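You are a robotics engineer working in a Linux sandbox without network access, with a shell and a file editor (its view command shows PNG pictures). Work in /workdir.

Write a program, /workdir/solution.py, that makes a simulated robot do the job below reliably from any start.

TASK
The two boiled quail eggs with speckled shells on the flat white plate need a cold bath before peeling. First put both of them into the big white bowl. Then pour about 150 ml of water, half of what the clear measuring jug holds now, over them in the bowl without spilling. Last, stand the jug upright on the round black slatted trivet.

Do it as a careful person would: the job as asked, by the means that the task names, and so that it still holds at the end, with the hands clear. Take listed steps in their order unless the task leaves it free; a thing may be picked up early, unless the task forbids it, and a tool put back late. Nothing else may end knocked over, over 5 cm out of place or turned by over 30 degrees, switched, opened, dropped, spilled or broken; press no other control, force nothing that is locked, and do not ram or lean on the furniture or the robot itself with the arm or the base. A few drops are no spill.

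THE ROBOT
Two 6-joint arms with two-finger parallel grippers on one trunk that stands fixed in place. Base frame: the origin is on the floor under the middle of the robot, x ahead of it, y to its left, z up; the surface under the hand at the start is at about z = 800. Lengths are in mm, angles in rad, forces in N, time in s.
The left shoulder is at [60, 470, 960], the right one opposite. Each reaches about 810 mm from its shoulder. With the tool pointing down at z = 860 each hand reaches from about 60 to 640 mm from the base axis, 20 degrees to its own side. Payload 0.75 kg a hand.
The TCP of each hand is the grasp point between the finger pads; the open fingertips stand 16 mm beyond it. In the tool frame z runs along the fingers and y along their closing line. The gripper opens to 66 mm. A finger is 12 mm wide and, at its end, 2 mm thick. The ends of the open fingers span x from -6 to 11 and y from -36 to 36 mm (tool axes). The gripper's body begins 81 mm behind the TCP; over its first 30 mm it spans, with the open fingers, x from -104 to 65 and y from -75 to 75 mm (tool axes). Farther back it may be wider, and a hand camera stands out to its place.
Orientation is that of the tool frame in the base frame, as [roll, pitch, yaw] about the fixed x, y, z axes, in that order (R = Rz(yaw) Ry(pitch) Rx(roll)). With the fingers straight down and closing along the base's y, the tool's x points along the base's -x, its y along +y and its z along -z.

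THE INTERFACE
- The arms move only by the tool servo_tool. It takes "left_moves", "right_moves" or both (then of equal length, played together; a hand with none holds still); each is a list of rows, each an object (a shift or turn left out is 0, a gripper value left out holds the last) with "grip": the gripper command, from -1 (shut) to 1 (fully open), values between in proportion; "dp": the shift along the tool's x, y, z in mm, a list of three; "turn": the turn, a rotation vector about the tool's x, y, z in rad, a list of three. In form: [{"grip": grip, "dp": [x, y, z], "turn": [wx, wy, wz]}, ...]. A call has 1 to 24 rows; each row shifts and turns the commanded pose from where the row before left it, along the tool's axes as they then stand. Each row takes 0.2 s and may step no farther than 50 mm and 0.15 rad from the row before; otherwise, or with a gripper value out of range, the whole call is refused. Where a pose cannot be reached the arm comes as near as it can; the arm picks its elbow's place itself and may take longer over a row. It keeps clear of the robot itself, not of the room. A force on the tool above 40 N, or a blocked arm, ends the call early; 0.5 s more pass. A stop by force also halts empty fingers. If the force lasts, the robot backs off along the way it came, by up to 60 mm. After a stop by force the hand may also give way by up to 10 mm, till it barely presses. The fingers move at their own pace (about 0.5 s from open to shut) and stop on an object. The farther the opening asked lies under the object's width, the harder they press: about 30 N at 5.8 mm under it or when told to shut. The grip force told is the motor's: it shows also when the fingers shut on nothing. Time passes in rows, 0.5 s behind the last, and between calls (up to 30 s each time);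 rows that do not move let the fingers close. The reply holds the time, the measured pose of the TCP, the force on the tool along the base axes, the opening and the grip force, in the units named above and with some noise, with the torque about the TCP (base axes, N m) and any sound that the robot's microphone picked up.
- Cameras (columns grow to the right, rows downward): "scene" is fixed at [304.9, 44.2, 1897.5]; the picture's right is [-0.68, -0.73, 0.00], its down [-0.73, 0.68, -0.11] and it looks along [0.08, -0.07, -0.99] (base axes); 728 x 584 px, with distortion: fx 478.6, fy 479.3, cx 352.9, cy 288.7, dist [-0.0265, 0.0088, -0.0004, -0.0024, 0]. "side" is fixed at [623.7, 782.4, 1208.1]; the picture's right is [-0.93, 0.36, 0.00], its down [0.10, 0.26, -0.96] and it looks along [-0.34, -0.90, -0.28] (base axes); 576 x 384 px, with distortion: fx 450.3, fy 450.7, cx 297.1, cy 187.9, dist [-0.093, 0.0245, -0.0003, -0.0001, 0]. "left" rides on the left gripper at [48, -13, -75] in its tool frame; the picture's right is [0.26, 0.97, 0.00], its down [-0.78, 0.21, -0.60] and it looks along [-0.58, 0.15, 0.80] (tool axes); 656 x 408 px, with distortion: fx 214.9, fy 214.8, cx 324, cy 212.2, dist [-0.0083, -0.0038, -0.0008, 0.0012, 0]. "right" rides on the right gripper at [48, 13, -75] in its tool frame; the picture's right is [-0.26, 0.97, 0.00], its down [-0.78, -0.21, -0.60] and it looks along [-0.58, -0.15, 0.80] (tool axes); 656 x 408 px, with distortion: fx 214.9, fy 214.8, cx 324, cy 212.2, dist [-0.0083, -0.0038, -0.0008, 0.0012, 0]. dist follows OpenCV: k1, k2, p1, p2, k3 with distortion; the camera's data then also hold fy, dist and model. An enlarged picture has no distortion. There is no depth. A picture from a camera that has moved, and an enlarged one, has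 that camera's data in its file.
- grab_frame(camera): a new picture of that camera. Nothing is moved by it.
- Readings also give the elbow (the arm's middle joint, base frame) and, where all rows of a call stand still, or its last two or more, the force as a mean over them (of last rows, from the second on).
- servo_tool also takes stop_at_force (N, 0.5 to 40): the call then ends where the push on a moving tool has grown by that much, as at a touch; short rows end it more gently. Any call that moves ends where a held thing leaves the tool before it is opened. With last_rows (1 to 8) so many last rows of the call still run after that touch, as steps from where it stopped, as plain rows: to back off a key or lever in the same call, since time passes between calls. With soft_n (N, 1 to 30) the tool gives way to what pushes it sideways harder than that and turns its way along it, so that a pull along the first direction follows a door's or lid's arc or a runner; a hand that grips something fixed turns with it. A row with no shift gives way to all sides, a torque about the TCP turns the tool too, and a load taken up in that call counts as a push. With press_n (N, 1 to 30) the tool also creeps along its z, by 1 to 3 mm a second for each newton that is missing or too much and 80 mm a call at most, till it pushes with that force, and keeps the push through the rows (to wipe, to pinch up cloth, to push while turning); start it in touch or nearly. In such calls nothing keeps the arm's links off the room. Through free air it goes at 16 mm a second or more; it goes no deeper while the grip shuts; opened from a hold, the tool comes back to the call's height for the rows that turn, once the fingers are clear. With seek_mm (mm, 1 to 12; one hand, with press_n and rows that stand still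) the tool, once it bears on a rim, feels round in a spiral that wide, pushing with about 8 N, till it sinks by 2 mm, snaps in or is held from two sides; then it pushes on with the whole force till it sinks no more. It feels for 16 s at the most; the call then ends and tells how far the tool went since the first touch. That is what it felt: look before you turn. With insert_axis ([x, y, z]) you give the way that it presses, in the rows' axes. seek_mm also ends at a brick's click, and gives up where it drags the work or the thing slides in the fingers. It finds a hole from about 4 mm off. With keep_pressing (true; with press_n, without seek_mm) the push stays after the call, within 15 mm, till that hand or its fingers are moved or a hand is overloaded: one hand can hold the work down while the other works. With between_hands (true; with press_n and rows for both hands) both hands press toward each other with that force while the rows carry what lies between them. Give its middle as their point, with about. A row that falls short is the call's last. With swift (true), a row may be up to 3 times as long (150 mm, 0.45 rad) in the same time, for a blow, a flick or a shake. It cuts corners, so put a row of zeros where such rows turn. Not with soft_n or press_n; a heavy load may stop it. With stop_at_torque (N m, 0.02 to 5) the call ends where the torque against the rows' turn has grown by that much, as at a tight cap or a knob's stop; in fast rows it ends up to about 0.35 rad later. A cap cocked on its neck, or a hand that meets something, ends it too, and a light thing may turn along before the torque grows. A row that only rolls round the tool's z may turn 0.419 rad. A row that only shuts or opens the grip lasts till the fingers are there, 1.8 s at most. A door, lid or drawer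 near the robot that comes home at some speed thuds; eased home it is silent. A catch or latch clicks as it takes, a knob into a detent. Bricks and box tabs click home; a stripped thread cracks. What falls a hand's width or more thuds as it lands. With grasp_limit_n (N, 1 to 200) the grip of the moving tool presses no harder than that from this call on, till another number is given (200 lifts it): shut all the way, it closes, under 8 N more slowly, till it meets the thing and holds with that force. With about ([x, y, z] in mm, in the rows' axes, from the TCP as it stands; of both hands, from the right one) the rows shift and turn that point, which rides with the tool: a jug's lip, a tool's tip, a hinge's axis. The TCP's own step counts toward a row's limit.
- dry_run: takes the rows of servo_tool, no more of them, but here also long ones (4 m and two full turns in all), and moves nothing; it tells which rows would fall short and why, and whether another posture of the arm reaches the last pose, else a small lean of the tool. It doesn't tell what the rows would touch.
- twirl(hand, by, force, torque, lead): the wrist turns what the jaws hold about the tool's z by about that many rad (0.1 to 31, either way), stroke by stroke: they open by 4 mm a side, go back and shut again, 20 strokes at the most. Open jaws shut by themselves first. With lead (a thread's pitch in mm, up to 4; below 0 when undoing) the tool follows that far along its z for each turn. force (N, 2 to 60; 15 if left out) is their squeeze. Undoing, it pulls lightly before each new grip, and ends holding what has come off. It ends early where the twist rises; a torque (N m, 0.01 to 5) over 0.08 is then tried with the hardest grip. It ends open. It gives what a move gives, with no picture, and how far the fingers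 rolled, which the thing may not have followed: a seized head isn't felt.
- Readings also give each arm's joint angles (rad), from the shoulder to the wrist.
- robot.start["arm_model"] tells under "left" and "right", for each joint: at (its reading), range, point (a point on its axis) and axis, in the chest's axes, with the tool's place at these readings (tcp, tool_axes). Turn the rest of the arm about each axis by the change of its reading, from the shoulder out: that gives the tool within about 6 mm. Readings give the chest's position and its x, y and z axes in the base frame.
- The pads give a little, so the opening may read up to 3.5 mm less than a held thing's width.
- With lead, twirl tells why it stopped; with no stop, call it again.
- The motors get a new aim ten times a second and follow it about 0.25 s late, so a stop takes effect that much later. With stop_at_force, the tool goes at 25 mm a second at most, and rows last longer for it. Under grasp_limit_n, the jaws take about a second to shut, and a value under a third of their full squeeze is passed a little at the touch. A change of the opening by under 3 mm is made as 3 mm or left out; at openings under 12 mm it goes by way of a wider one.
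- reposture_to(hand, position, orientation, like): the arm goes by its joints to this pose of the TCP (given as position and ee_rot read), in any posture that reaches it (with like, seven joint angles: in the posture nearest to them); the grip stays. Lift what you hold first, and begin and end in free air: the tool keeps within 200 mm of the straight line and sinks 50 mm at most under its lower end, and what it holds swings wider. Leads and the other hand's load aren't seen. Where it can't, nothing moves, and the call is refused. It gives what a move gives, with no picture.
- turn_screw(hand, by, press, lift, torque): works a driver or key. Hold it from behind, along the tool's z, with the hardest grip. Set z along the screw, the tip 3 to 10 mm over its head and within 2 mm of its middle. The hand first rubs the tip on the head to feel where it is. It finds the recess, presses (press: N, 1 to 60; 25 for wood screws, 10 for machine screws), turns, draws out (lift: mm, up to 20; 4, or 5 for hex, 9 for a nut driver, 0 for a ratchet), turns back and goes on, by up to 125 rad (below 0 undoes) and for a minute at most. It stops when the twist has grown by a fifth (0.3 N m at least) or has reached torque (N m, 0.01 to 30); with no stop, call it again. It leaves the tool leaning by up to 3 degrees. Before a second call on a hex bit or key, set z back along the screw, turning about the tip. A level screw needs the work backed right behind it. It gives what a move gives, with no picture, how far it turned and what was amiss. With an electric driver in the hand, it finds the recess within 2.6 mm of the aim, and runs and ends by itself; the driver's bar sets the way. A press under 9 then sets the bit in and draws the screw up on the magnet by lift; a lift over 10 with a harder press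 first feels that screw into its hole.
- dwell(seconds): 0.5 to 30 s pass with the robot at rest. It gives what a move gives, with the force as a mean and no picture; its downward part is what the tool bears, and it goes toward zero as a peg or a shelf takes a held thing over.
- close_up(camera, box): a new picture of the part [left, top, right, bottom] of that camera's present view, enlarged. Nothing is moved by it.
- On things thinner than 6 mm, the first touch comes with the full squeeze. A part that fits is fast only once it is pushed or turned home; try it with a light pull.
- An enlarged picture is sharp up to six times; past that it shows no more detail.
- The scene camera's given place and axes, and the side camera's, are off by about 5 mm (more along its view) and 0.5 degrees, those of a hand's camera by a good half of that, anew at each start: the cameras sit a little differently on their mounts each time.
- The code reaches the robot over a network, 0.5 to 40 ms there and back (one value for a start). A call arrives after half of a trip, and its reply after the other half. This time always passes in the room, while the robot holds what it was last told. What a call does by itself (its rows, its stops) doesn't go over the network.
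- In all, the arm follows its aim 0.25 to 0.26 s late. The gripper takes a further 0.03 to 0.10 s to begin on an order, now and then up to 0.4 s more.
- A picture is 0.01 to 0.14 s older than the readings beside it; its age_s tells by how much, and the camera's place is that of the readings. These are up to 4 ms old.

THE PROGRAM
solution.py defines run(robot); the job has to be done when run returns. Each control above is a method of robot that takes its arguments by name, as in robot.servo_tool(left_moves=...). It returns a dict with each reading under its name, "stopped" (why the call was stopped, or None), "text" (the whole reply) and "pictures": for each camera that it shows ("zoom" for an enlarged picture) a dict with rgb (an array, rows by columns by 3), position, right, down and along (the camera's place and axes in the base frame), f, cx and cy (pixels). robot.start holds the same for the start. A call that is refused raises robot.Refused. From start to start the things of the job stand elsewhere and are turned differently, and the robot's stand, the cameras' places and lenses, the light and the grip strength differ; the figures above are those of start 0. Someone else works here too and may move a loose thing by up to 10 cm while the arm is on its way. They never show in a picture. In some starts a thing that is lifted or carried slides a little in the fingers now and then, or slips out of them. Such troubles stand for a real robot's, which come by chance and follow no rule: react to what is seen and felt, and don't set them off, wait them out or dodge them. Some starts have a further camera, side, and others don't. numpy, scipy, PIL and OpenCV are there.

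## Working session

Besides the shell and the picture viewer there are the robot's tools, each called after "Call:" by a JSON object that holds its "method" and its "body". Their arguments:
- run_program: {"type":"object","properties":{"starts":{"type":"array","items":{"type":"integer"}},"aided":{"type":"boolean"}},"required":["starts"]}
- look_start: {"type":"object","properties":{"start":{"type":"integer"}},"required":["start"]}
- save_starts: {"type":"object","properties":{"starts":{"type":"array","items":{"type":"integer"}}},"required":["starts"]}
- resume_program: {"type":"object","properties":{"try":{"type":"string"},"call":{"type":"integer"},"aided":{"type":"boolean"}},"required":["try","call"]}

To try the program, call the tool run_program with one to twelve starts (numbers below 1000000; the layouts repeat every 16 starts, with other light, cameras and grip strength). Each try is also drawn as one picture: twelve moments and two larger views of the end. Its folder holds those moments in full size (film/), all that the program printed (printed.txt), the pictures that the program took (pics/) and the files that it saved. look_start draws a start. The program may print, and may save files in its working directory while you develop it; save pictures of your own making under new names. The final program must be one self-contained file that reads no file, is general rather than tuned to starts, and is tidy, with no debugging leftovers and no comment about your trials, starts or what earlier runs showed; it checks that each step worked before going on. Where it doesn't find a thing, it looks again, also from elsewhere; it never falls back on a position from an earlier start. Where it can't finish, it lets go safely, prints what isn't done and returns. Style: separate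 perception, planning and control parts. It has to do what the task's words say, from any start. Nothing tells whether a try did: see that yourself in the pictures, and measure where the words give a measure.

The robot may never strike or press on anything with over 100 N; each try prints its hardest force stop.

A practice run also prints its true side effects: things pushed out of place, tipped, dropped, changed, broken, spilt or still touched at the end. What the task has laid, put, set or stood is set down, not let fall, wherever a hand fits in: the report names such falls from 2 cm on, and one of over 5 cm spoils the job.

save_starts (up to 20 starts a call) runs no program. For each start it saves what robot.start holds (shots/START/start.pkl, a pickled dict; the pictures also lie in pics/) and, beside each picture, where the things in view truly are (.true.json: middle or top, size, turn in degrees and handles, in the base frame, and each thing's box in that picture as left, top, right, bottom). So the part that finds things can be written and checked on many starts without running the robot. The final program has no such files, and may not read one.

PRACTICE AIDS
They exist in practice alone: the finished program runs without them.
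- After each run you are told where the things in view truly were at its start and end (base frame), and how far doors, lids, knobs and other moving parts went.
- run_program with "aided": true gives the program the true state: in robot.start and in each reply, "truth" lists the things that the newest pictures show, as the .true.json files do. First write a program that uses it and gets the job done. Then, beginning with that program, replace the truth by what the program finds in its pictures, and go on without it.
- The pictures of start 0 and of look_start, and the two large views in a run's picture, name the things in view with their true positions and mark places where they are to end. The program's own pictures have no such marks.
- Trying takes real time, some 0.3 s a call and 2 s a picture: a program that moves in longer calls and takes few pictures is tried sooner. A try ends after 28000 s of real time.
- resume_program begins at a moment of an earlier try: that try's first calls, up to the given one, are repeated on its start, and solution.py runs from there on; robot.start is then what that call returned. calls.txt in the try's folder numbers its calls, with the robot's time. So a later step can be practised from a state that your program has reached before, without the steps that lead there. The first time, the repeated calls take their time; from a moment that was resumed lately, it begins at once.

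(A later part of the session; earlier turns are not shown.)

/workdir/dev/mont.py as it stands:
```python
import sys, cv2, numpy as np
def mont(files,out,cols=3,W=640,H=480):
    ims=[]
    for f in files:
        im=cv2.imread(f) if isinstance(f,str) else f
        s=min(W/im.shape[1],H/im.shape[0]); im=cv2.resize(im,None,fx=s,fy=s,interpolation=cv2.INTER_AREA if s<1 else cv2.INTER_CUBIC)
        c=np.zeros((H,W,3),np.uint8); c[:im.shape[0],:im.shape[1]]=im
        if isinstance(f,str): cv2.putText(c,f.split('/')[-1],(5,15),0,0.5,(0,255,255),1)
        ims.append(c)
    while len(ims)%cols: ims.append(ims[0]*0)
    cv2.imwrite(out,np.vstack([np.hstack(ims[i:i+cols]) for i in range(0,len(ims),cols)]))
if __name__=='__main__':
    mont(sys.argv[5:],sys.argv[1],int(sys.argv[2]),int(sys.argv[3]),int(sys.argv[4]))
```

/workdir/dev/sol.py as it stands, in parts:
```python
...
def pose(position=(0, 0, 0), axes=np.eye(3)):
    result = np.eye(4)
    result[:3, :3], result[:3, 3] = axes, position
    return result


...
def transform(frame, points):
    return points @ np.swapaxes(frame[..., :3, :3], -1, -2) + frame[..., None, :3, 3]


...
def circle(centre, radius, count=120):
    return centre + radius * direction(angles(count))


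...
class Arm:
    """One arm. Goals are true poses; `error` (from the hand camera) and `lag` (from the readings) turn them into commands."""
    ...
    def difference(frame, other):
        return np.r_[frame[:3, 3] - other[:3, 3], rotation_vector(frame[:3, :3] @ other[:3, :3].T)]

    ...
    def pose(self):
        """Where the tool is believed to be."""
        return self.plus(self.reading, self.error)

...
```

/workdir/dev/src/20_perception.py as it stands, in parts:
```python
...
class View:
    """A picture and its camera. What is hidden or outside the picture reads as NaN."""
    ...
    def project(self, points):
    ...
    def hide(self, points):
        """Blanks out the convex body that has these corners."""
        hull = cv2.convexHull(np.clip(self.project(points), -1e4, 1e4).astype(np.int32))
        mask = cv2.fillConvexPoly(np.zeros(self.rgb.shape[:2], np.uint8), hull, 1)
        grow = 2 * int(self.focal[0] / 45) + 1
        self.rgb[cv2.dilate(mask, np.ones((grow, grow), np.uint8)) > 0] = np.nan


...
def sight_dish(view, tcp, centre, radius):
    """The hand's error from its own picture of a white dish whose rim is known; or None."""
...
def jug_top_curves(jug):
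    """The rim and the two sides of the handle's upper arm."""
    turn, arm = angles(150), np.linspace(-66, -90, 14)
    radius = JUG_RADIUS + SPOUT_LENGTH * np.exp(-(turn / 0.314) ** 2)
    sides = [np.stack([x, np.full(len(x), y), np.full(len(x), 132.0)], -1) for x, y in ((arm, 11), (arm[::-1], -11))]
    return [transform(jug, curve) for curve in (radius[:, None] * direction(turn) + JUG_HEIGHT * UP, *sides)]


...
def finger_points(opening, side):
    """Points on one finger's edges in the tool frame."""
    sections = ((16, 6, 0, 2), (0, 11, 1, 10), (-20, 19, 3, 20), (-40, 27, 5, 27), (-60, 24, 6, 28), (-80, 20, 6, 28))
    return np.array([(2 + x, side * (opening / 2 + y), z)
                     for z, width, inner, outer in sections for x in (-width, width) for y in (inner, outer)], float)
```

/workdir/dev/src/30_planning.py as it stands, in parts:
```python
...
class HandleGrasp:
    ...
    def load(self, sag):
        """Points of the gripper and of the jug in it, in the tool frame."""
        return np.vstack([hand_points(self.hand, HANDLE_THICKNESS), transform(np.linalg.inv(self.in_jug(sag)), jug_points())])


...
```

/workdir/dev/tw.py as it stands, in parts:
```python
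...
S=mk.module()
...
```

Call:
{"method": "run_program", "body": {"starts": [0,1,2,3], "aided": true}}

```text
start 0: the program ran to its end; ended at 99 s after 76 calls; force stops 0; side effects: none; picture: runs/010_start0/film.png
truly, at the start (base frame, mm): quail egg middle [441.0, 195.0, 819.0], turned -128.0 degrees; serving bowl middle [363.0, -56.0, 850.0], turned 1.0 degrees; quail egg middle [364.0, 260.0, 819.0], turned 88.0 degrees; measuring jug middle [290.0, -310.0, 872.0], turned -90.0 degrees; trivet middle [651.0, -71.0, 809.0], turned -152.0 degrees; side plate middle [380.0, 200.0, 810.0], turned -90.0 degrees; cup of peas middle [530.0, -340.0, 838.0], turned -90.0 degrees
truly, at the end (base frame, mm): quail egg middle [371.0, -33.0, 821.0], turned -59.0 degrees; serving bowl middle [363.0, -56.0, 850.0], turned 1.0 degrees; quail egg middle [390.0, -76.0, 821.0], turned -85.0 degrees; measuring jug middle [290.0, -310.0, 872.0], turned -90.0 degrees; trivet middle [651.0, -71.0, 809.0], turned -152.0 degrees
truly, parts that move: right burner knob turns from 0 (shut) to 160 (open) degrees: 0 at the start, 0 to 0 on the way, 0 at the end; top counter unit drawer slides from 0 (shut) to 475 (open) mm: 0 at the start, 0 to 0 on the way, 0 at the end
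eggs [array([444., 193., 819.]), array([367., 256., 819.])] bowl [371. -56. 898.]
left 1.5965341336348278 0
  error left [-5.6 -1.7 -4. ] [-4.1 -2.6 -0.3] at [360. 254. 952.]
  egg shift [1.7 1.4 0. ] -2
  reach [368. 259. 868.] miss [-0.8  1.5  0.8] [0.2 0.1 0.3] lag [-0.  1. -6.]
  egg shift [-4.6 -0.2  0. ] -1
  reach [364. 259. 826.] miss [-0.2  1.  -0.2] [0.2 0.  0.2] lag [-1.  2. -6.]
  closed 25.9
  held 25.9
  error left [ 7.5 -9.6  0.6] [-1.3  2.7  0. ] at [393. -78. 952.]
  reach [382. -75. 834.] miss [-0.1  0.7 -8. ] [ 0.6  0.4 -0.1] lag [ 1. -3.  5.]
eggs [array([444., 190., 819.]), array([396., -75., 824.])] bowl [371. -56. 898.]
left 4.024115374890637 0
  error left [ -3.2 -10.8  -0.1] [-2.8  0.1  0. ] at [437. 177. 953.]
  egg shift [ 0.8 -2.1  0. ] -8
  reach [444. 186. 868.] miss [ 0.7  1.5 -1.3] [ 0.4 -0.1  0.3] lag [ 0.  4. -7.]
  egg shift [-1.9 -2.   0. ] -5
  reach [442. 184. 826.] miss [-0.1  0.2  0.7] [-0.1  0.2  0. ] lag [ -5.   3. -10.]
  closed 26.2
  held 26.2
  error left [ 5.7 -5.7  0.3] [-2.6  2.1  0.1] at [381. -25. 943.]
  reach [376. -34. 834.] miss [1.5 0.6 0.9] [-0.5 -0.3  0. ] lag [-1.  1. -9.]
eggs [array([396., -75., 824.]), array([377., -33., 824.])] bowl [371. -56. 898.]
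(np.float64(1.6815902182695068), HandleGrasp(hand='right', side=-1, pitch=0.87, skew=0.0, flip=False))
skip far
  reach [ 247. -390.  974.] miss [-0.4  0.1 -1. ] [-0.3  0.5 -0.1] lag [ 0. -1. -3.]
  reach [ 247. -390.  934.] miss [-1.1 -0.4 -1.3] [-0.3  0.3 -0.1] lag [ 0. -1. -3.]

start 1: the program ran to its end; ended at 120 s after 94 calls; force stops 0; side effects: none; picture: runs/010_start1/film.png
truly, at the start (base frame, mm): quail egg middle [402.0, 376.0, 819.0], turned -61.0 degrees; serving bowl middle [370.0, 160.0, 850.0], turned -90.0 degrees; quail egg middle [340.0, 392.0, 819.0], turned -142.0 degrees; measuring jug middle [359.0, -106.0, 872.0], turned 118.0 degrees; trivet middle [616.0, 128.0, 809.0], turned -1.0 degrees; side plate middle [380.0, 400.0, 810.0], turned -90.0 degrees; right burner knob middle [539.0, 532.0, 851.0], turned to 0.0 degrees (shut 0.0, open 160.0)
truly, at the end (base frame, mm): quail egg middle [356.0, 177.0, 821.0], turned 134.0 degrees; serving bowl middle [370.0, 160.0, 850.0], turned -90.0 degrees; quail egg middle [398.0, 138.0, 821.0], turned -48.0 degrees; measuring jug middle [359.0, -106.0, 872.0], turned 118.0 degrees; trivet middle [616.0, 128.0, 809.0], turned -1.0 degrees
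truly, parts that move: right burner knob turns from 0 (shut) to 160 (open) degrees: 0 at the start, 0 to 0 on the way, 0 at the end
eggs [array([393., 377., 819.]), array([332., 392., 819.])] bowl [362. 160. 898.]
left 2.079706814065912 0
  error left [-11.8  -4.7  -2.8] [-2.1  2.6 -0. ] at [381. 372. 952.]
  egg shift [-0.4 -1.9  0. ] -1
  reach [392. 376. 868.] miss [ 0.7  0.7 -1.2] [ 0.   0.4 -0.1] lag [-2. -0. -5.]
  egg shift [ 0.5 -4.2  0. ] -1
  reach [392. 372. 826.] miss [-0.8  0.8 -0.5] [ 0.   0.2 -0. ] lag [-2.  1. -5.]
  closed 25.8
  held 25.8
  error left [-10.1   3.7  -1.8] [-2.2  2.6  0.1] at [348. 187. 947.]
  reach [348. 175. 834.] miss [0.1 0.8 0.1] [-0.2 -0.1 -0.2] lag [-3.  0. -6.]
eggs [array([332., 392., 819.]), array([350., 176., 824.])] bowl [362. 160. 898.]
left -2.4471982159221675 0
  error left [-16.3  -0.   -2.3] [-4.5  0.6  0.3] at [315. 388. 952.]
  egg shift [-1.3  2.1  0. ] -3
  reach [329. 393. 868.] miss [-0.7 -0.1 -0.8] [ 0.1  0.1 -0. ] lag [-0.  1. -5.]
  egg shift [-1.3 -1.5  0. ] -5
  reach [327. 392. 826.] miss [-1.  -0.1 -0. ] [-0.3 -0.3 -0.2] lag [-2.  2. -6.]
  closed 25.8
  held 25.8
  error left [-17.5   6.3  -0. ] [-2.8  0.5 -0. ] at [378. 152. 948.]
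  reach [380. 142. 834.] miss [-0.3  1.6 -0.1] [ 0.1 -0.1  0.1] lag [-2.  1. -5.]
eggs [array([391., 139., 824.]), array([350., 176., 824.])] bowl [362. 160. 898.]
(0.08999999999999975, HandleGrasp(hand='right', side=1, pitch=0.96, skew=0.0, flip=False))
  reach [ 263.  -62. 1019.] miss [-0.2  2.1  3.5] [0.5 0.3 0.2] lag [1. 4. 3.]
  reach [263. -62. 969.] miss [-0.2 -1.3  0.3] [ 0.1 -0.1 -0.3] lag [ 1. -0. -1.]
  reach [263. -62. 929.] miss [-0.7 -0.9 -1. ] [-0.2 -0.1  0.1] lag [ 1. -0. -1.]
(np.float64(0.09382847139492997), HandleGrasp(hand='right', side=1, pitch=0.96, skew=0.0, flip=True))
  reach [ 263.  -62. 1019.] miss [0.  0.1 0.2] [0.2 0.3 0.1] lag [ 1.  0. -1.]
  reach [263. -62. 969.] miss [-1.9  0.4  1.6] [ 0.2  0.2 -0.2] lag [-1.  1. -2.]
  reach [263. -62. 929.] miss [-1.2  0.4 -0.1] [-0.3 -0.   0.4] lag [-1.  1. -2.]

start 2: the program ran to its end; ended at 82 s after 68 calls; force stops 0; side effects: quail egg is still touched; quail egg was dropped, not set down; quail egg was let fall 28 cm into its place; picture: runs/010_start2/film.png
truly, at the start (base frame, mm): quail egg middle [407.0, 80.0, 819.0], turned 60.0 degrees; serving bowl middle [370.0, -140.0, 850.0], turned -90.0 degrees; quail egg middle [343.0, 127.0, 819.0], turned -122.0 degrees; measuring jug middle [338.0, -384.0, 872.0], turned -104.0 degrees; trivet middle [638.0, -173.0, 809.0], turned -49.0 degrees; side plate middle [380.0, 100.0, 810.0], turned -90.0 degrees; cup of peas middle [530.0, -440.0, 838.0], turned -90.0 degrees; right burner knob middle [539.0, 232.0, 851.0], turned to 0.0 degrees (shut 0.0, open 160.0)
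truly, at the end (base frame, mm): quail egg middle [350.0, -171.0, 821.0], turned 36.0 degrees; serving bowl middle [370.0, -140.0, 850.0], turned -90.0 degrees; quail egg middle [1.0, -198.0, 846.0], turned -85.0 degrees; measuring jug middle [338.0, -384.0, 872.0], turned -104.0 degrees; trivet middle [638.0, -173.0, 809.0], turned -49.0 degrees
truly, parts that move: right burner knob turns from 0 (shut) to 160 (open) degrees: 0 at the start, 0 to 0 on the way, 0 at the end
eggs [array([404.,  76., 819.]), array([342., 124., 819.])] bowl [ 365. -141.  898.]
right 1.0465150043579408 0.5
  error right [ -4.  -13.1   9.2] [ 1.5  3.4 -0.1] at [336. 106. 958.]
  egg shift [-0.9  0.7  0. ] 4
  reach [340. 123. 869.] miss [-1.8  0.2 -0.3] [ 0.  -0.3 -0.1] lag [-2.  1. -4.]
  egg shift [-0.5  1.8  0. ] 0
  reach [340. 125. 827.] miss [-1.6 -1.7 -4.5] [-0.6  0.2  0.1] lag [ -8.  -3. -19.]
  closed 23.5
  held 23.2
TROUBLE the dish is not under the hand
eggs [array([387., 104., 819.])] bowl [ 365. -141.  898.]
right 0.9828810737956954 0.5
  error right [ -5.8 -13.6   6.8] [ 1.8  2.9 -0.1] at [378.  86. 958.]
  egg shift [-2.  -0.1  0. ] 18
  reach [384. 103. 869.] miss [0.2 1.7 2.7] [ 0.6 -0.2 -0.2] lag [-1.  2. -3.]
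  egg shift [-2.  -0.4  0. ] 6
  reach [382. 102. 827.] miss [-1.2 -0.9 -0.6] [ 0.1  0.2 -0. ] lag [-2.  0. -6.]
  closed 23.5
  held 23.2
  error right [-9.3 -4.   5.6] [1.9 2.4 0. ] at [ 345. -145.  934.]
  reach [ 351. -157.  834.] miss [ 0.  -1.  -0.1] [ 0.1  0.1 -0.1] lag [-2. -1. -7.]
eggs [array([ 346., -174.,  824.])] bowl [ 365. -141.  898.]
(np.float64(2.020159576949376), HandleGrasp(hand='right', side=-1, pitch=0.87, skew=0.0, flip=False))
skip far
  reach [ 257. -450.  974.] miss [-0.8 -0.5 -0.1] [-0.3  0.1  0.1] lag [ 1.  1. -4.]
  reach [ 257. -450.  934.] miss [-0.8 -0.5  2.1] [ 0.7 -0.4 -0.4] lag [-1. -1. -4.]

start 3: the program ran to its end; ended at 115 s after 95 calls; force stops 0; side effects: none; picture: runs/010_start3/film.png
truly, at the start (base frame, mm): quail egg middle [486.0, 242.0, 819.0], turned -40.0 degrees; serving bowl middle [420.0, 10.0, 850.0], turned -90.0 degrees; quail egg middle [390.0, 213.0, 819.0], turned 86.0 degrees; measuring jug middle [396.0, -295.0, 872.0], turned 46.0 degrees; trivet middle [674.0, -79.0, 809.0], turned 8.0 degrees; left burner knob middle [590.0, 750.0, 851.0], turned to 0.0 degrees (shut 0.0, open 160.0)
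truly, at the end (base frame, mm): quail egg middle [395.0, 34.0, 821.0], turned -36.0 degrees; serving bowl middle [405.0, 15.0, 850.0], turned -87.0 degrees; quail egg middle [429.0, 2.0, 821.0], turned 128.0 degrees; measuring jug middle [396.0, -295.0, 872.0], turned 46.0 degrees; trivet middle [674.0, -79.0, 809.0], turned 8.0 degrees
truly, parts that move: left burner knob turns from 0 (shut) to 160 (open) degrees: 0 at the start, 0 to 0 on the way, 0 at the end; right burner knob turns from 0 (shut) to 160 (open) degrees: 0 at the start, 0 to 0 on the way, 0 at the end; top counter unit drawer slides from 0 (shut) to 475 (open) mm: 0 at the start, 0 to 0 on the way, 0 at the end; second counter unit drawer slides from 0 (shut) to 475 (open) mm: 0 at the start, 0 to 0 on the way, 0 at the end
eggs [array([488., 251., 819.]), array([393., 221., 819.])] bowl [420.  17. 898.]
left 4.740551918647661 0
  error left [-1.9  8.3 -0.4] [-4.3 -0.  -0.3] at [390. 228. 952.]
  egg shift [-0.8  1.5  0. ] -4
  reach [392. 221. 868.] miss [-1.7 -1.5 -0.2] [-0.2  0.1 -0.1] lag [-3. -4. -1.]
  egg shift [-1.2 -0.1  0. ] -3
  reach [391. 221. 826.] miss [-0.8 -0.7 -1.5] [-0.  -0.   0.2] lag [-3. -3. -0.]
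  closed 26.0
  held 26.0
  error left [-2.6  3.4  1.1] [-1.9 -0.3 -0. ] at [429.  -1. 942.]
  reach [433.   0. 834.] miss [-1.  -1.   0.6] [-0.   0.1  0.2] lag [-1. -3.  4.]
eggs [array([488., 253., 819.]), array([446.,   3., 824.])] bowl [420.  17. 898.]
left 5.580010333742907 0
  error left [-3.8 -3.5 -1.2] [ 0.2 -1.7 -0. ] at [484. 250. 945.]
  egg shift [-2.7 -2.   0. ] -4
  reach [487. 249. 868.] miss [ 0.4 -1.4  0.9] [-0.5  0.2 -0.1] lag [-1. -1. -2.]
  egg shift [-3.5 -4.7  0. ] -2
  reach [483. 245. 826.] miss [-0.5 -1.8 -0.3] [-0.1  0.1  0. ] lag [-3. -4. -1.]
  closed 25.7
  held 25.7
  error left [-27.  -20.3 -21.7] [-2.9 -9.5  0.2] at [383.  17. 919.]
  reach [407.  34. 834.] miss [ 0.7 -0.3  0.9] [-0.1 -0.5 -0.1] lag [-0. -4.  7.]
   SHORT 52 ['left hand out of reach, approached as far as the arm can: row 1 (row 1: the arm is stretched; short by 16.0 mm and 0.0 rad)']
eggs [array([433.,   9., 824.]), array([398.,  43., 824.])] bowl [405.  22. 898.]
(np.float64(0.2744089345052942), HandleGrasp(hand='right', side=1, pitch=0.87, skew=0.0, flip=False))
  reach [ 415. -191. 1024.] miss [-0.6 -0.1  3.2] [ 0.2 -0.1 -0. ] lag [ 1. -2. 13.]
  reach [ 415. -191.  974.] miss [-0.3  0.1 -4.6] [-0.6  0.4  0.3] lag [ 1. -1. -5.]
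  reach [ 415. -191.  934.] miss [-0.6 -0.  -1.6] [ 0.  -0.2 -0.2] lag [ 1. -1. -5.]
(np.float64(1.0282404001501373), HandleGrasp(hand='right', side=1, pitch=0.87, skew=0.12, flip=True))
  reach [ 411. -196. 1024.] miss [ 0.1  0.1 -1.8] [-0.1 -0.1 -0. ] lag [ 1. -0. -6.]
  reach [ 411. -196.  974.] miss [ 0.  -0.3 -1.9] [-0.1 -0.1  0.1] lag [ 1. -0. -6.]
  reach [ 411. -196.  934.] miss [ 0.  -0.3 -1.7] [-0.1 -0.   0. ] lag [ 1. -0. -6.]
```

```bash
cd /workdir/dev; cat > rp.py <<'E'
from tw import *
import cv2
from mont import mont
from scipy.spatial.transform import Rotation
np.set_printoptions(precision=2,suppress=True,linewidth=200)
def log(d): return pickle.load(open(f'/workdir/runs/{d}/log.pkl','rb'))
def frames(L):
    "yields (index, camera, picture, last readings, last mark)"
    last=None; mark=None
    for i,(n,kw,r) in enumerate(L):
        if n.startswith('mark'): mark=(n[5:],kw)
        if 'left_position' in r: last=r
        if n in('grab_frame','close_up'): yield i,n,kw['camera'],list(r['pictures'].values())[0],last,mark
def reading(r,h): return S.pose(r[h+'_position'],Rotation.from_euler('xyz',r[h+'_ee_rot']).as_matrix())
def handview(p,r,h):
    v=S.View(p)
    for s in (-1,1): v.hide(S.transform(reading(r,h),S.finger_points(r[h+'_grip_width'],s)[:-4]))
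    return v
def bgr(v,p=None,g=1):
    im=np.nan_to_num(v.rgb,nan=-1); 
    if p is not None: im=np.where(im<0,p['rgb']*.7+np.array([0,0,50]),im)
    return np.clip(255*(np.maximum(im[...,::-1],0)/255)**g,0,255).astype(np.uint8).copy()
def dots(im,v,P,c=(0,0,255),r=1):
    for q in v.project(P):
        if np.isfinite(q).all() and abs(q).max()<1e4: cv2.circle(im,tuple(q.round().astype(int)),r,c,-1)
def e6(v): return f'{v[:3].round(1)} {np.degrees(v[3:]).round(1)}'
E
cat > t8.py <<'E'
from rp import *
ims=[]
for d in ('010_start2','010_start3'):
    k=0
    for i,n,c,p,r,m in frames(log(d)):
        if c!='scene' and m[0]=='egg':
            v=handview(p,r,c); im=bgr(v,p); w=m[1]['world']; T=reading(r,c)
            cen,rad=(w['bowl'],124) if k%3==2 else (w['plate'],99.3)
            dots(im,v,S.circle(cen,rad),(0,255,0)); mo=S.sight_dish(v,T[:3,3],cen,rad)
            if mo is not None: dots(im,v,S.transform(np.linalg.inv(mo),S.circle(cen,rad))); print(d,i,e6(S.Arm.difference(mo@T,T)))
            ims.append(im); k+=1
mont(ims,'m.png',3,656,408)
E
python t8.py
```

```text
010_start2 11 [ -4.  -13.1   9.2] [ 1.5  3.4 -0.1]
010_start2 14 [ -2.5 -12.4   6.4] [1.3 3.1 0.1]
010_start2 34 [ -5.8 -13.6   6.8] [ 1.8  2.9 -0.1]
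010_start2 37 [ -3.1 -12.    6.2] [1.4 3.  0. ]
010_start2 44 [-9.3 -4.   5.6] [1.9 2.4 0. ]
010_start3 12 [-1.9  8.3 -0.4] [-4.3 -0.  -0.3]
010_start3 15 [-0.8  6.9 -0.9] [-3.3  0.  -0.2]
010_start3 22 [-2.6  3.4  1.1] [-1.9 -0.3 -0. ]
010_start3 38 [-3.8 -3.5 -1.2] [ 0.2 -1.7 -0. ]
010_start3 41 [-1.5 -0.1  0.7] [ 0.3 -1.9 -0.2]
010_start3 48 [-27.  -20.3 -21.7] [-2.9 -9.5  0.2]
```

View /workdir/dev/m.png

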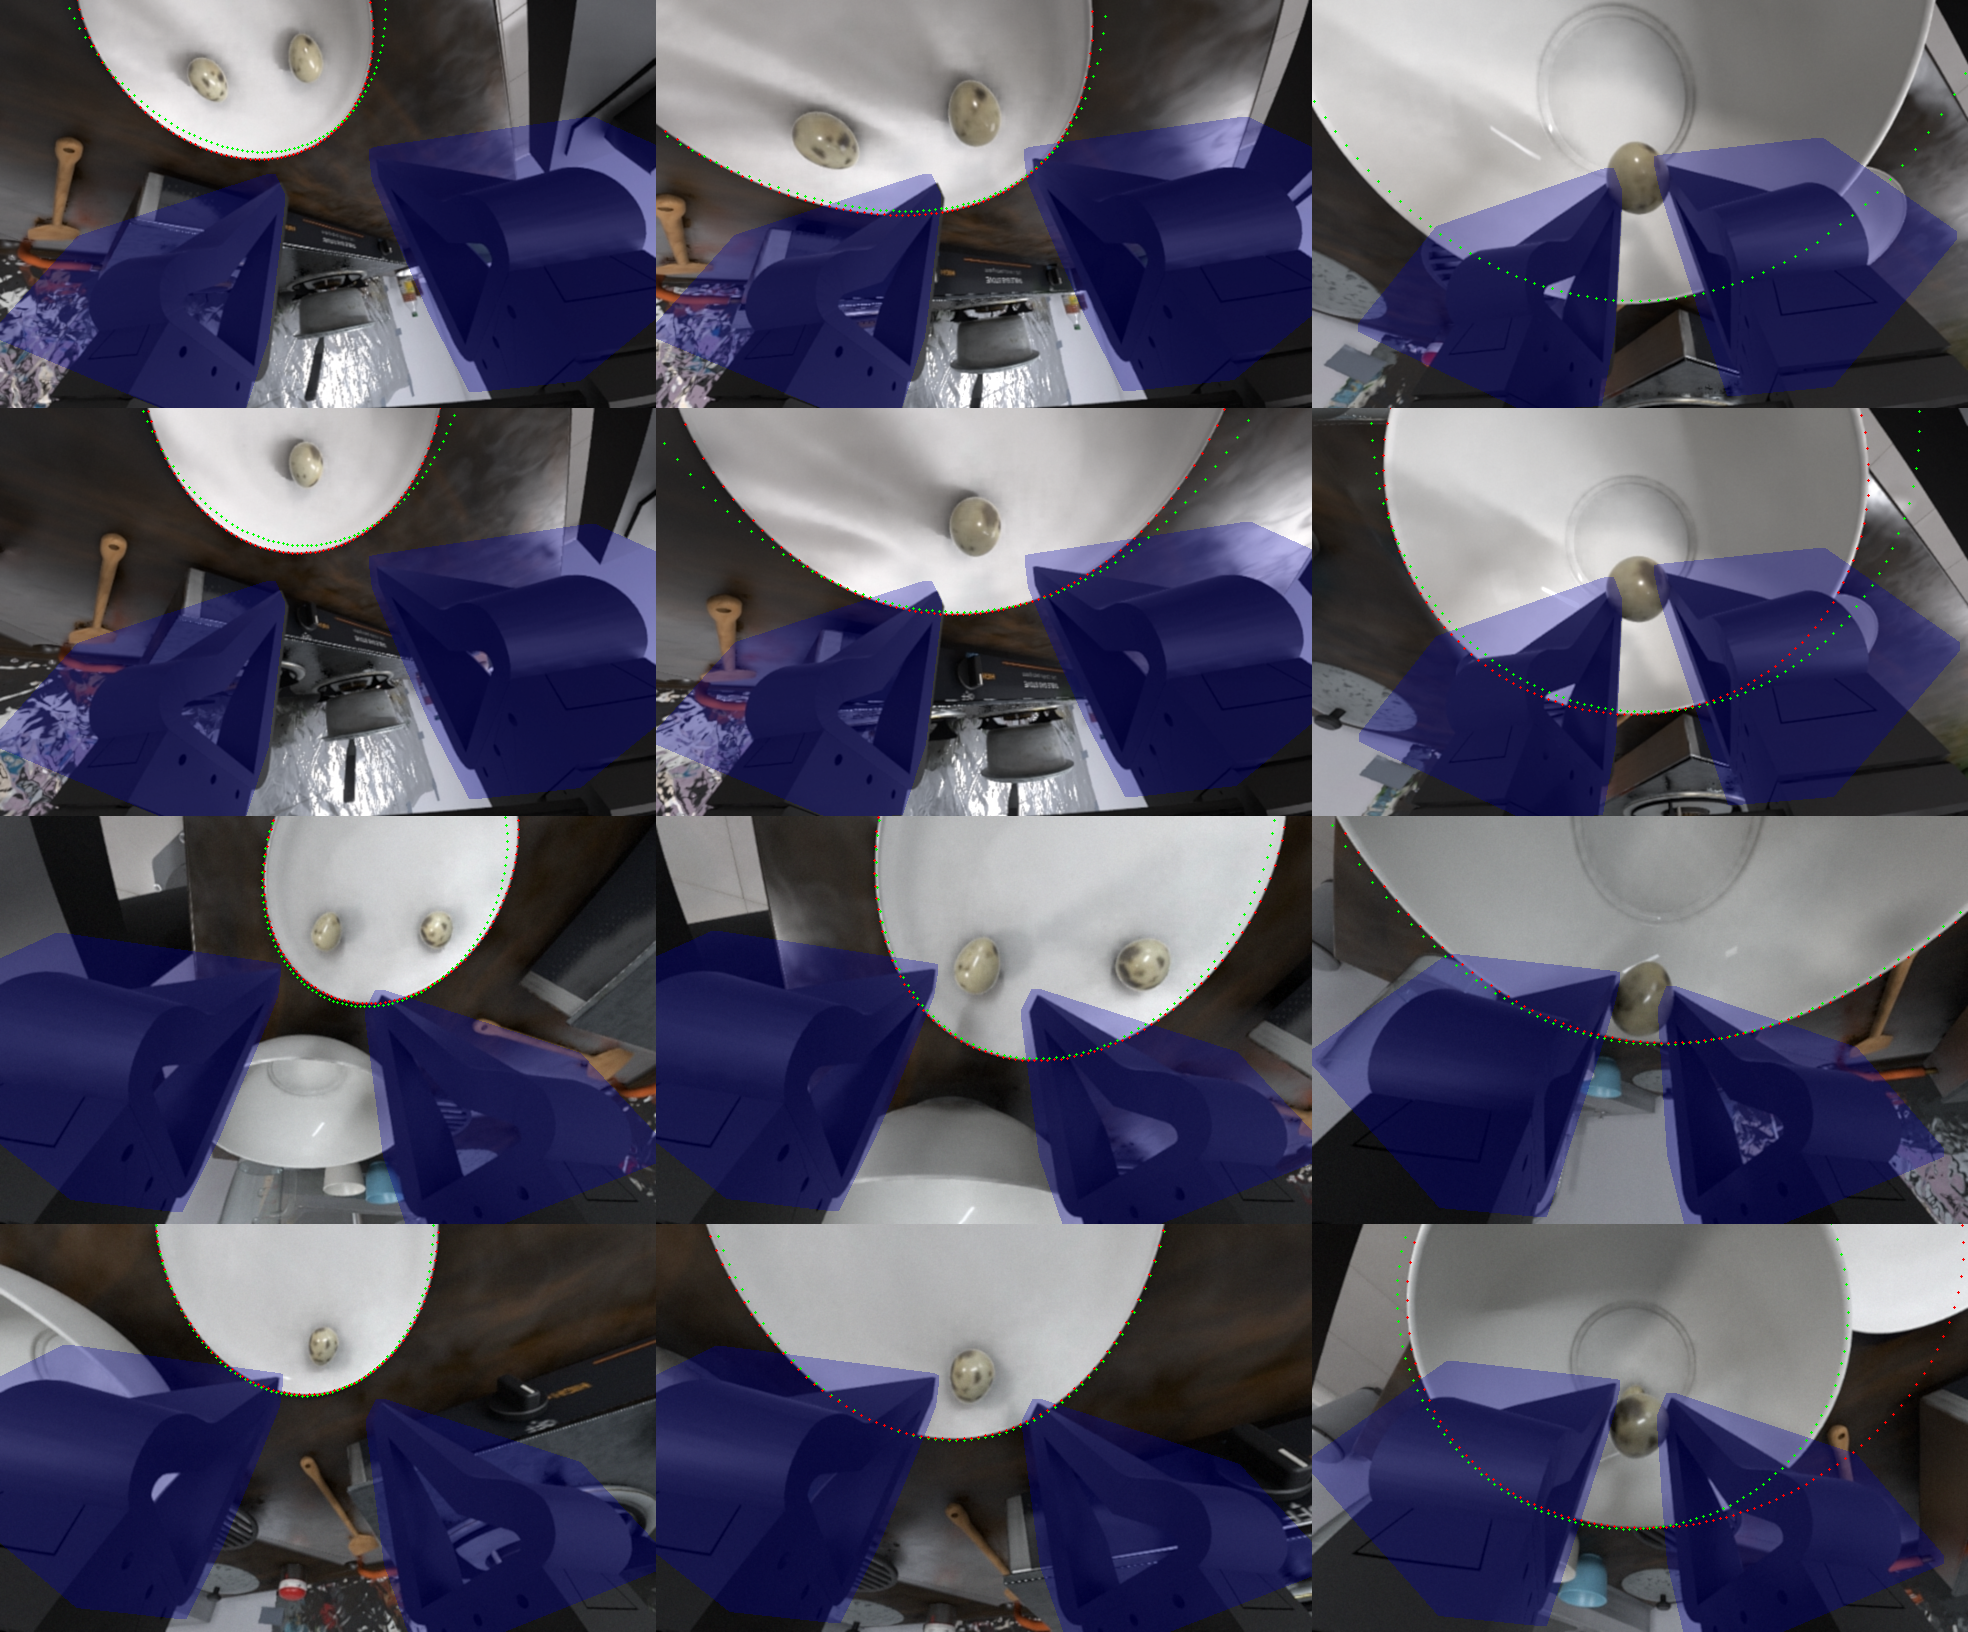

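```bash
cd /workdir/dev; cat > t9.py <<'E'
from rp import *
import sys
L=log(sys.argv[1]); names=sys.argv[3].split(','); h=sys.argv[2]; prev=None
for i,(n,kw,r) in enumerate(L[:int(sys.argv[4])]):
    if 'truth' not in r: continue
    t=[(x['name'][:5],[int(v) for v in x['centre']],x.get('yaw'),x.get('tilt')) for x in r['truth'] if any(k in x['name'] for k in names)]
    if h+'_position' in r: print(i,n,r['time'],r[h+'_position'],r[h+'_force'],r[h+'_grip_width'],r[h+'_gripper_force'],t if t!=prev else '')
    else: print(i,n,kw.get('camera'),t if t!=prev else '')
    prev=t
E
python t9.py 010_start2 right egg,plate 32 | cut -c1-250; python t9.py 010_start3 left egg,bowl 58 | tail -16| cut -c1-250
```

```text
0 start 0.0 [354.5, -272.5, 1107.1] [-0.7, -0.5, -0.8] 65.9 0.1 [('quail', [407, 80, 819], 60.0, 1), ('quail', [343, 127, 819], -122.0, 1), ('side ', [380, 100, 810], -90.0, 0)]
1 servo_tool 3.6 [354.5, -272.6, 1107.1] [0.7, -1.4, -0.8] 65.9 0.1 [('quail', [407, 80, 819], 60.0, 1), ('quail', [343, 127, 819], -122.0, 1)]
2 servo_tool 7.5 [33.3, -176.1, 1125.1] [-0.2, 14.5, 6.8] 65.9 0.0 
3 grab_frame scene 
4 close_up scene 
5 close_up scene 
6 close_up scene 
7 close_up scene 
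9 servo_tool 10.5 [32.9, -177.2, 1124.7] [-0.3, 13.1, 7.5] 48.1 0.2 
10 servo_tool 14.2 [339.7, 119.1, 949.0] [-11.3, -24.8, -4.1] 48.1 0.1 [('quail', [407, 80, 819], 60.0, 1), ('quail', [343, 127, 819], -122.0, 1), ('side ', [380, 100, 810], -90.0, 0)]
11 grab_frame right 
12 servo_tool 15.6 [344.0, 126.7, 909.4] [2.6, 6.0, 5.5] 48.1 0.1 
13 servo_tool 17.0 [346.1, 135.9, 859.7] [0.3, 0.4, 5.1] 48.1 0.1 
14 grab_frame right 
15 servo_tool 18.1 [346.3, 137.1, 840.0] [2.7, 5.3, 5.9] 48.1 0.0 
16 servo_tool 19.4 [346.4, 139.2, 824.0] [-6.0, -15.0, 8.0] 47.8 0.1 [('quail', [402, 81, 820], 55.0, 17), ('quail', [345, 126, 820], -126.0, 12), ('side ', [379, 100, 810], -92.0, 0)]
17 servo_tool 20.1 [346.1, 139.5, 823.3] [-3.5, -10.4, 8.8] 47.8 0.0 [('quail', [392, 93, 822], 43.0, 81), ('quail', [342, 126, 820], -125.0, 10), ('side ', [379, 100, 812], -92.0, 2)]
18 servo_tool 20.8 [345.4, 139.5, 821.9] [-6.4, -18.7, 10.2] 47.8 0.0 [('quail', [384, 103, 824], 39.0, 142), ('quail', [331, 132, 819], -115.0, 52), ('side ', [378, 101, 814], -91.0, 5)]
19 servo_tool 23.2 [337.7, 142.8, 819.8] [-3.0, -2.1, 10.8] 23.5 2.9 [('quail', [386, 106, 819], 35.0, 148), ('quail', [333, 130, 819], -126.0, 53), ('side ', [379, 100, 810], -91.0, 0)]
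20 dwell 24.2 [337.6, 142.9, 819.8] [-9.5, -19.1, 9.0] 23.5 3.9 
21 servo_tool 25.9 [334.6, 131.8, 889.7] [-0.3, -0.9, -8.6] 23.2 4.3 [('quail', [389, 109, 819], 41.0, 148), ('quail', [329, 119, 890], -125.0, 54), ('side ', [382, 103, 810], -85.0, 0)]
22 servo_tool 30.6 [379.1, -110.9, 910.3] [12.4, 15.8, -1.6] 23.2 4.5 [('quail', [389, 109, 819], 41.0, 148), ('quail', [368, -121, 914], -139.0, 60), ('side ', [382, 103, 810], -85.0, 0)]
23 grab_frame right [('quail', [389, 109, 819], 41.0, 148), ('quail', [367, -121, 914], -139.0, 60), ('side ', [382, 103, 810], -85.0, 0)]
24 servo_tool 31.5 [371.3, -116.5, 920.4] [-2.9, -5.0, -6.9] 23.2 4.4 [('quail', [389, 109, 819], 41.0, 148), ('quail', [360, -126, 925], -139.0, 61), ('side ', [382, 103, 810], -85.0, 0)]
25 servo_tool 34.7 [33.8, -176.7, 1125.0] [-0.7, 13.0, 6.3] 23.2 4.4 [('quail', [389, 109, 819], 41.0, 148), ('quail', [31, -195, 1130], -89.0, 56)]
26 grab_frame scene [('quail', [389, 109, 819], 41.0, 148), ('quail', [30, -195, 1130], -89.0, 56)]
27 close_up scene [('quail', [389, 109, 819], 41.0, 148), ('quail', [29, -195, 1130], -89.0, 56)]
28 close_up scene 
29 close_up scene 
30 close_up scene 
42 servo_tool 55.6 [490.0, 254.5, 847.2] [4.6, -1.4, 6.1] 48.0 0.2 
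43 servo_tool 56.7 [487.5, 250.2, 828.0] [4.1, -1.5, 6.6] 48.0 0.6 
44 servo_tool 59.0 [485.9, 249.6, 824.5] [3.0, -1.3, 4.3] 26.0 3.7 [('quail', [490, 243, 819], -39.0, 20), ('servi', [420, 10, 850], -90.0, 0), ('quail', [442, -5, 821], 125.0, 21)]
45 dwell 60.0 [485.7, 249.5, 824.3] [2.3, -1.1, 4.6] 25.7 3.4 [('quail', [489, 243, 819], -39.0, 19), ('servi', [420, 10, 850], -90.0, 0), ('quail', [442, -5, 821], 125.0, 21)]
46 servo_tool 62.0 [482.5, 250.6, 925.3] [-1.1, 0.1, -9.8] 25.7 3.2 [('quail', [485, 244, 921], -40.0, 20), ('servi', [420, 10, 850], -90.0, 0), ('quail', [442, -5, 821], 125.0, 21)]
47 servo_tool 66.0 [410.2, 37.6, 940.9] [-22.4, 26.7, -7.3] 25.7 3.7 [('quail', [410, 29, 936], -52.0, 18), ('servi', [420, 10, 850], -90.0, 0), ('quail', [442, -5, 821], 125.0, 21)]
48 grab_frame left 
49 servo_tool 67.6 [416.7, 42.7, 906.2] [4.0, -6.4, 7.1] 25.7 2.8 [('quail', [417, 34, 901], -52.0, 21), ('servi', [420, 10, 850], -90.0, 0), ('quail', [442, -5, 821], 125.0, 21)]
50 servo_tool 68.7 [424.9, 49.8, 879.5] [-23.9, 25.8, -4.4] 25.7 3.6 [('quail', [425, 42, 874], -53.0, 24), ('servi', [420, 10, 850], -90.0, 0), ('quail', [442, -5, 821], 125.0, 21)]
51 servo_tool 70.0 [433.3, 54.3, 854.8] [-7.1, 7.5, 2.2] 25.7 3.3 [('quail', [433, 47, 849], -54.0, 27), ('servi', [420, 10, 850], -90.0, 0), ('quail', [442, -5, 821], 125.0, 21)]
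52 servo_tool 71.4 [433.7, 54.7, 854.0] [8.2, -8.3, 1.6] 37.8 0.1 [('quail', [410, 30, 821], -38.0, 107), ('servi', [420, 10, 850], -90.0, 0), ('quail', [442, -5, 821], 125.0, 21)]
53 servo_tool 72.5 [433.6, 54.6, 873.7] [-15.4, 16.3, -4.4] 37.8 0.1 [('quail', [410, 30, 821], -38.0, 105), ('servi', [420, 10, 850], -90.0, 0), ('quail', [442, -5, 821], 125.0, 21)]
54 servo_tool 73.2 [434.3, 53.8, 890.1] [5.6, -4.9, 1.8] 37.8 0.0 
55 servo_tool 78.1 [33.3, 180.2, 1043.1] [-0.2, -14.6, 6.7] 37.8 0.1 [('quail', [395, 34, 821], -36.0, 105), ('servi', [405, 15, 850], -87.0, 0), ('quail', [429, 2, 821], 128.0, 24)]
56 grab_frame scene 
57 close_up scene 
```

```bash
cd /workdir/dev; cat > t8.py <<'E'
from rp import *
import sys
ims=[]
for d in sys.argv[1:]:
    for i,n,c,p,r,m in frames(log(d)):
        if c!='scene' and m[0]=='jug' and n=='close_up':
            v=handview(p,r,c); im=bgr(S.View(p),g=.8); w=m[1]['world']
            for cu in S.jug_top_curves(w['jug']): dots(im,v,cu[::3],(0,255,0))
            cv2.putText(im,f"{d} {i} {m[1]['name']} flip={m[1]['flip']}",(5,20),0,.6,(0,255,255),1)
            ims.append(im)
mont(ims,'m.png',4,500,312)
E
python t8.py 010_start1 010_start3 010_start0 010_start2
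```

```text
(no output)
```

View /workdir/dev/m.png

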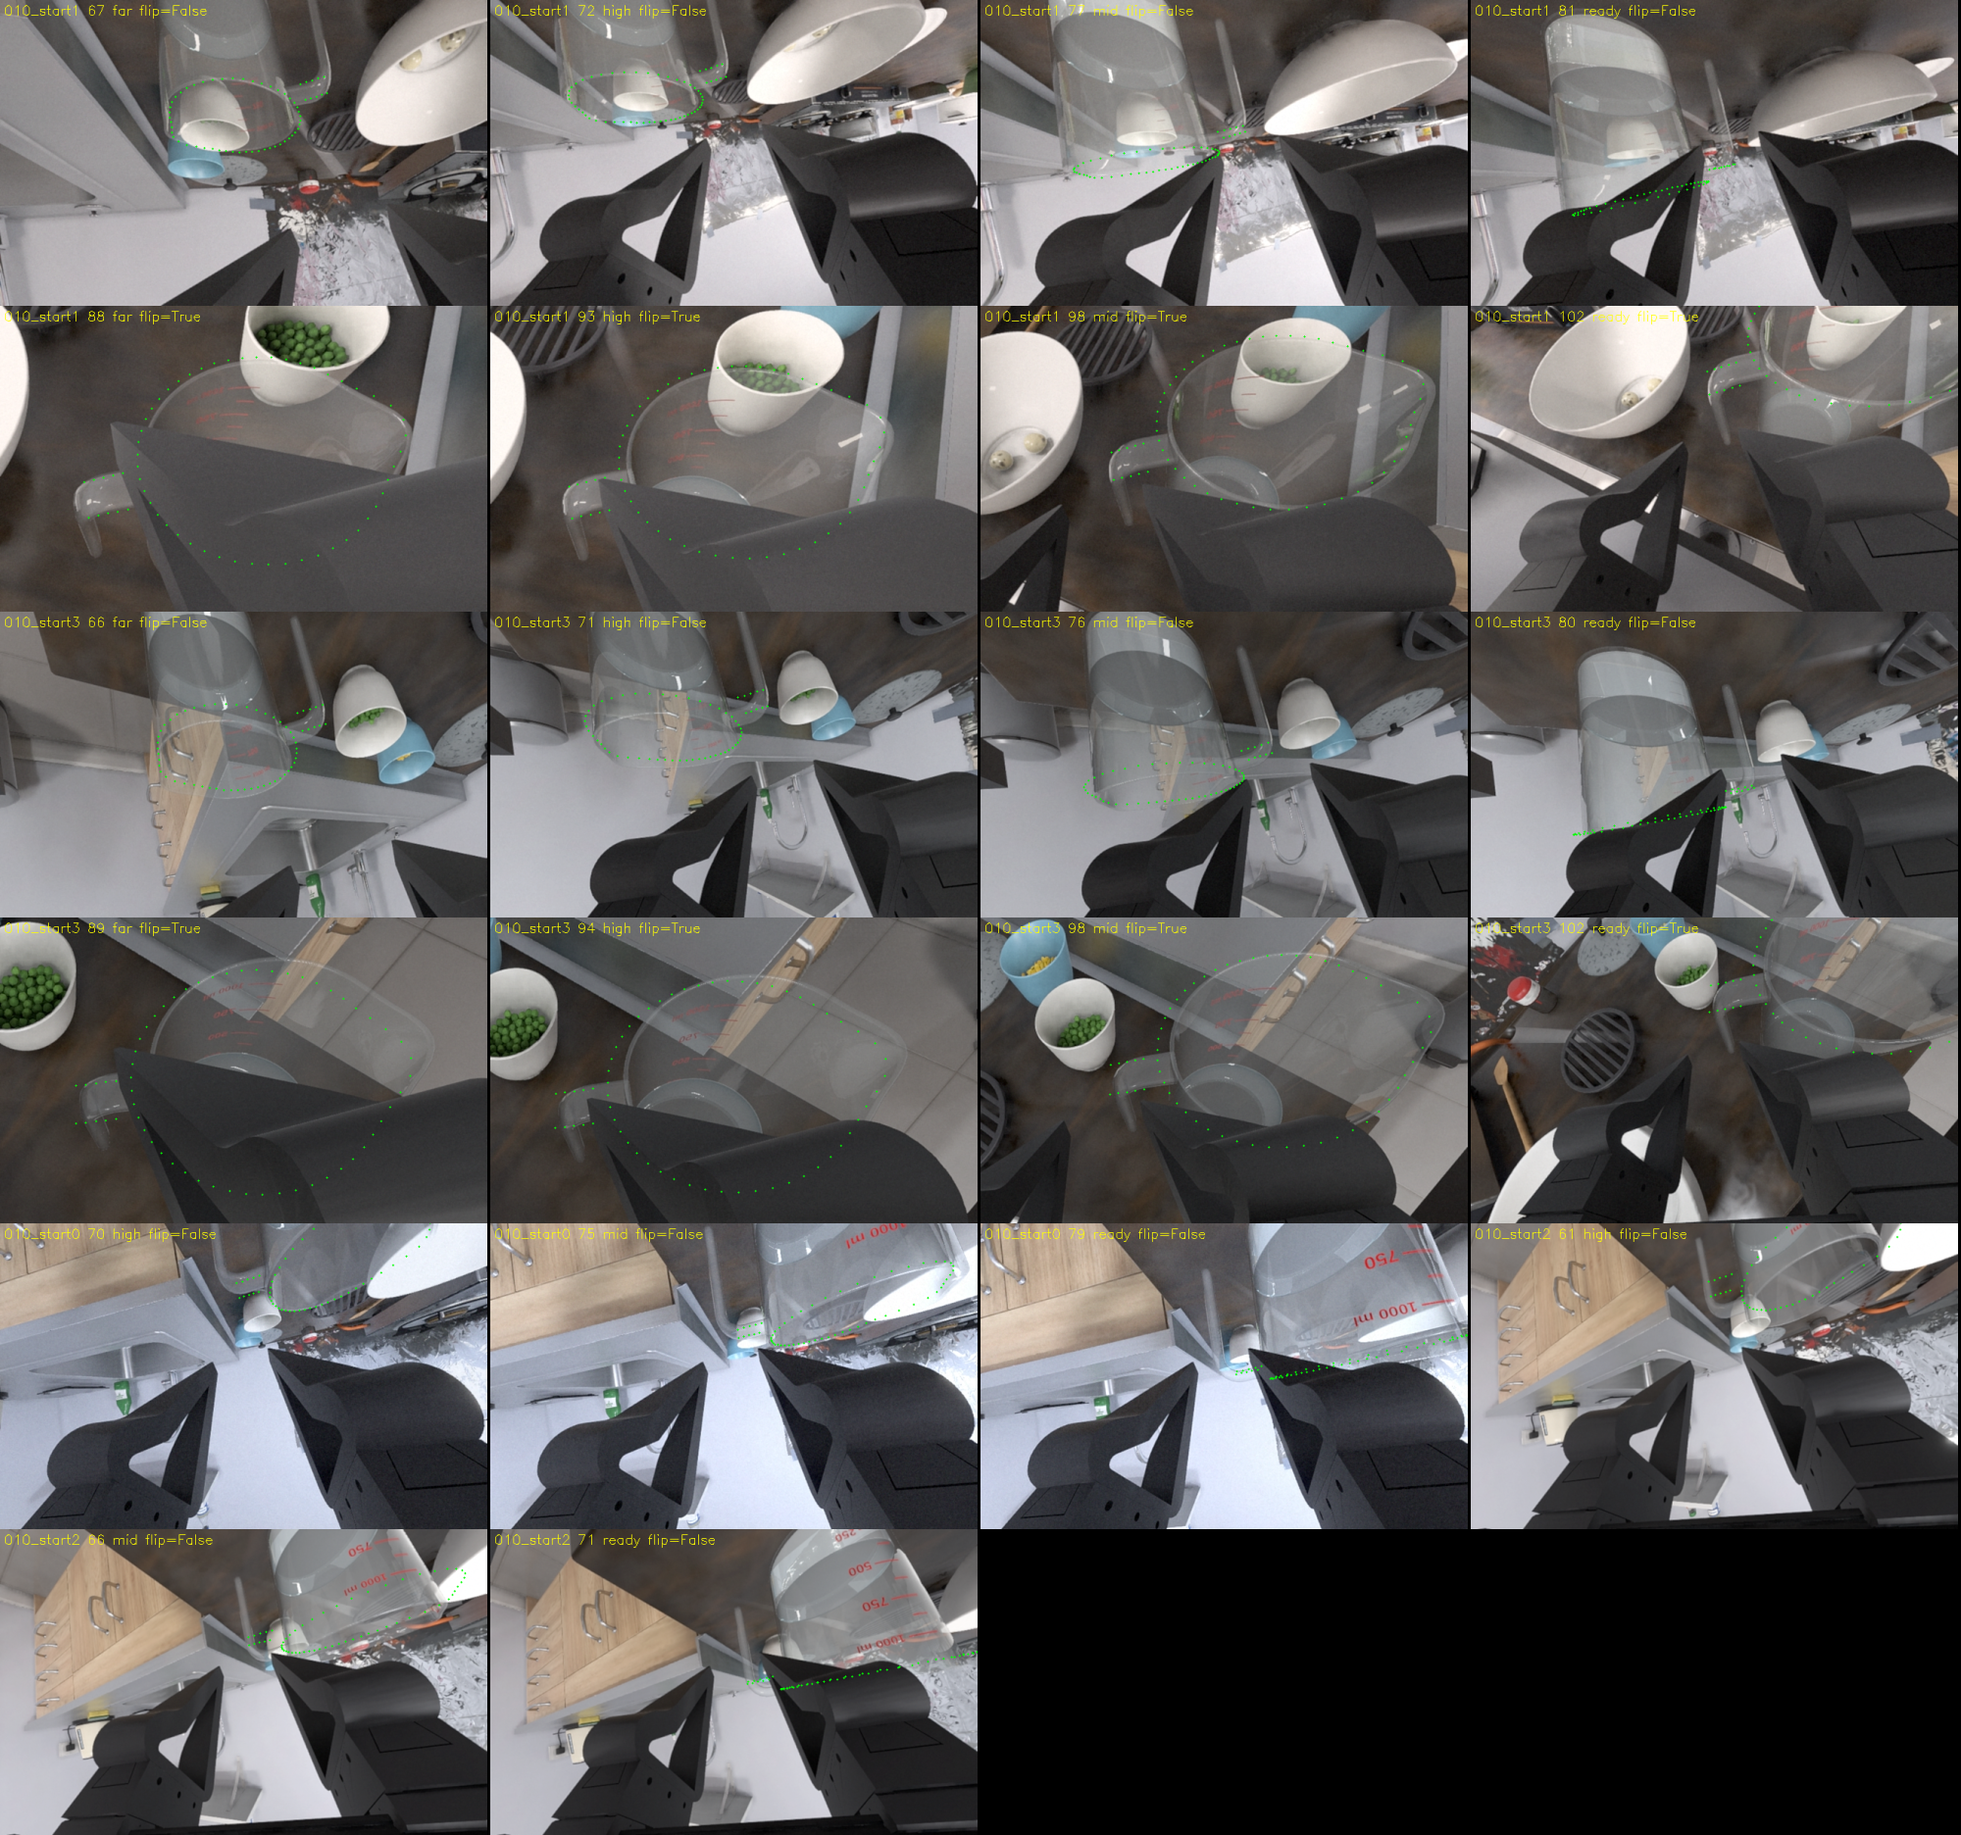

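```bash
cd /workdir/dev; cat > t10.py <<'E'
from rp import *
ims=[]
for d,ks in (('010_start1',(77,81)),('010_start3',(76,80)),('010_start0',(79,)),('010_start2',(71,))):
    for i,n,c,p,r,m in frames(log(d)):
        if i in ks: ims.append(bgr(S.View(p),g=.8)[:260]); print(p['f'],p['rgb'].shape)
mont(ims,'m.png',2,1000,400)
E
python t10.py
```

```text
217.8 (412, 656, 3)
209.9 (412, 656, 3)
239.0 (412, 656, 3)
224.7 (412, 656, 3)
195.0 (412, 656, 3)
195.0 (412, 656, 3)
```

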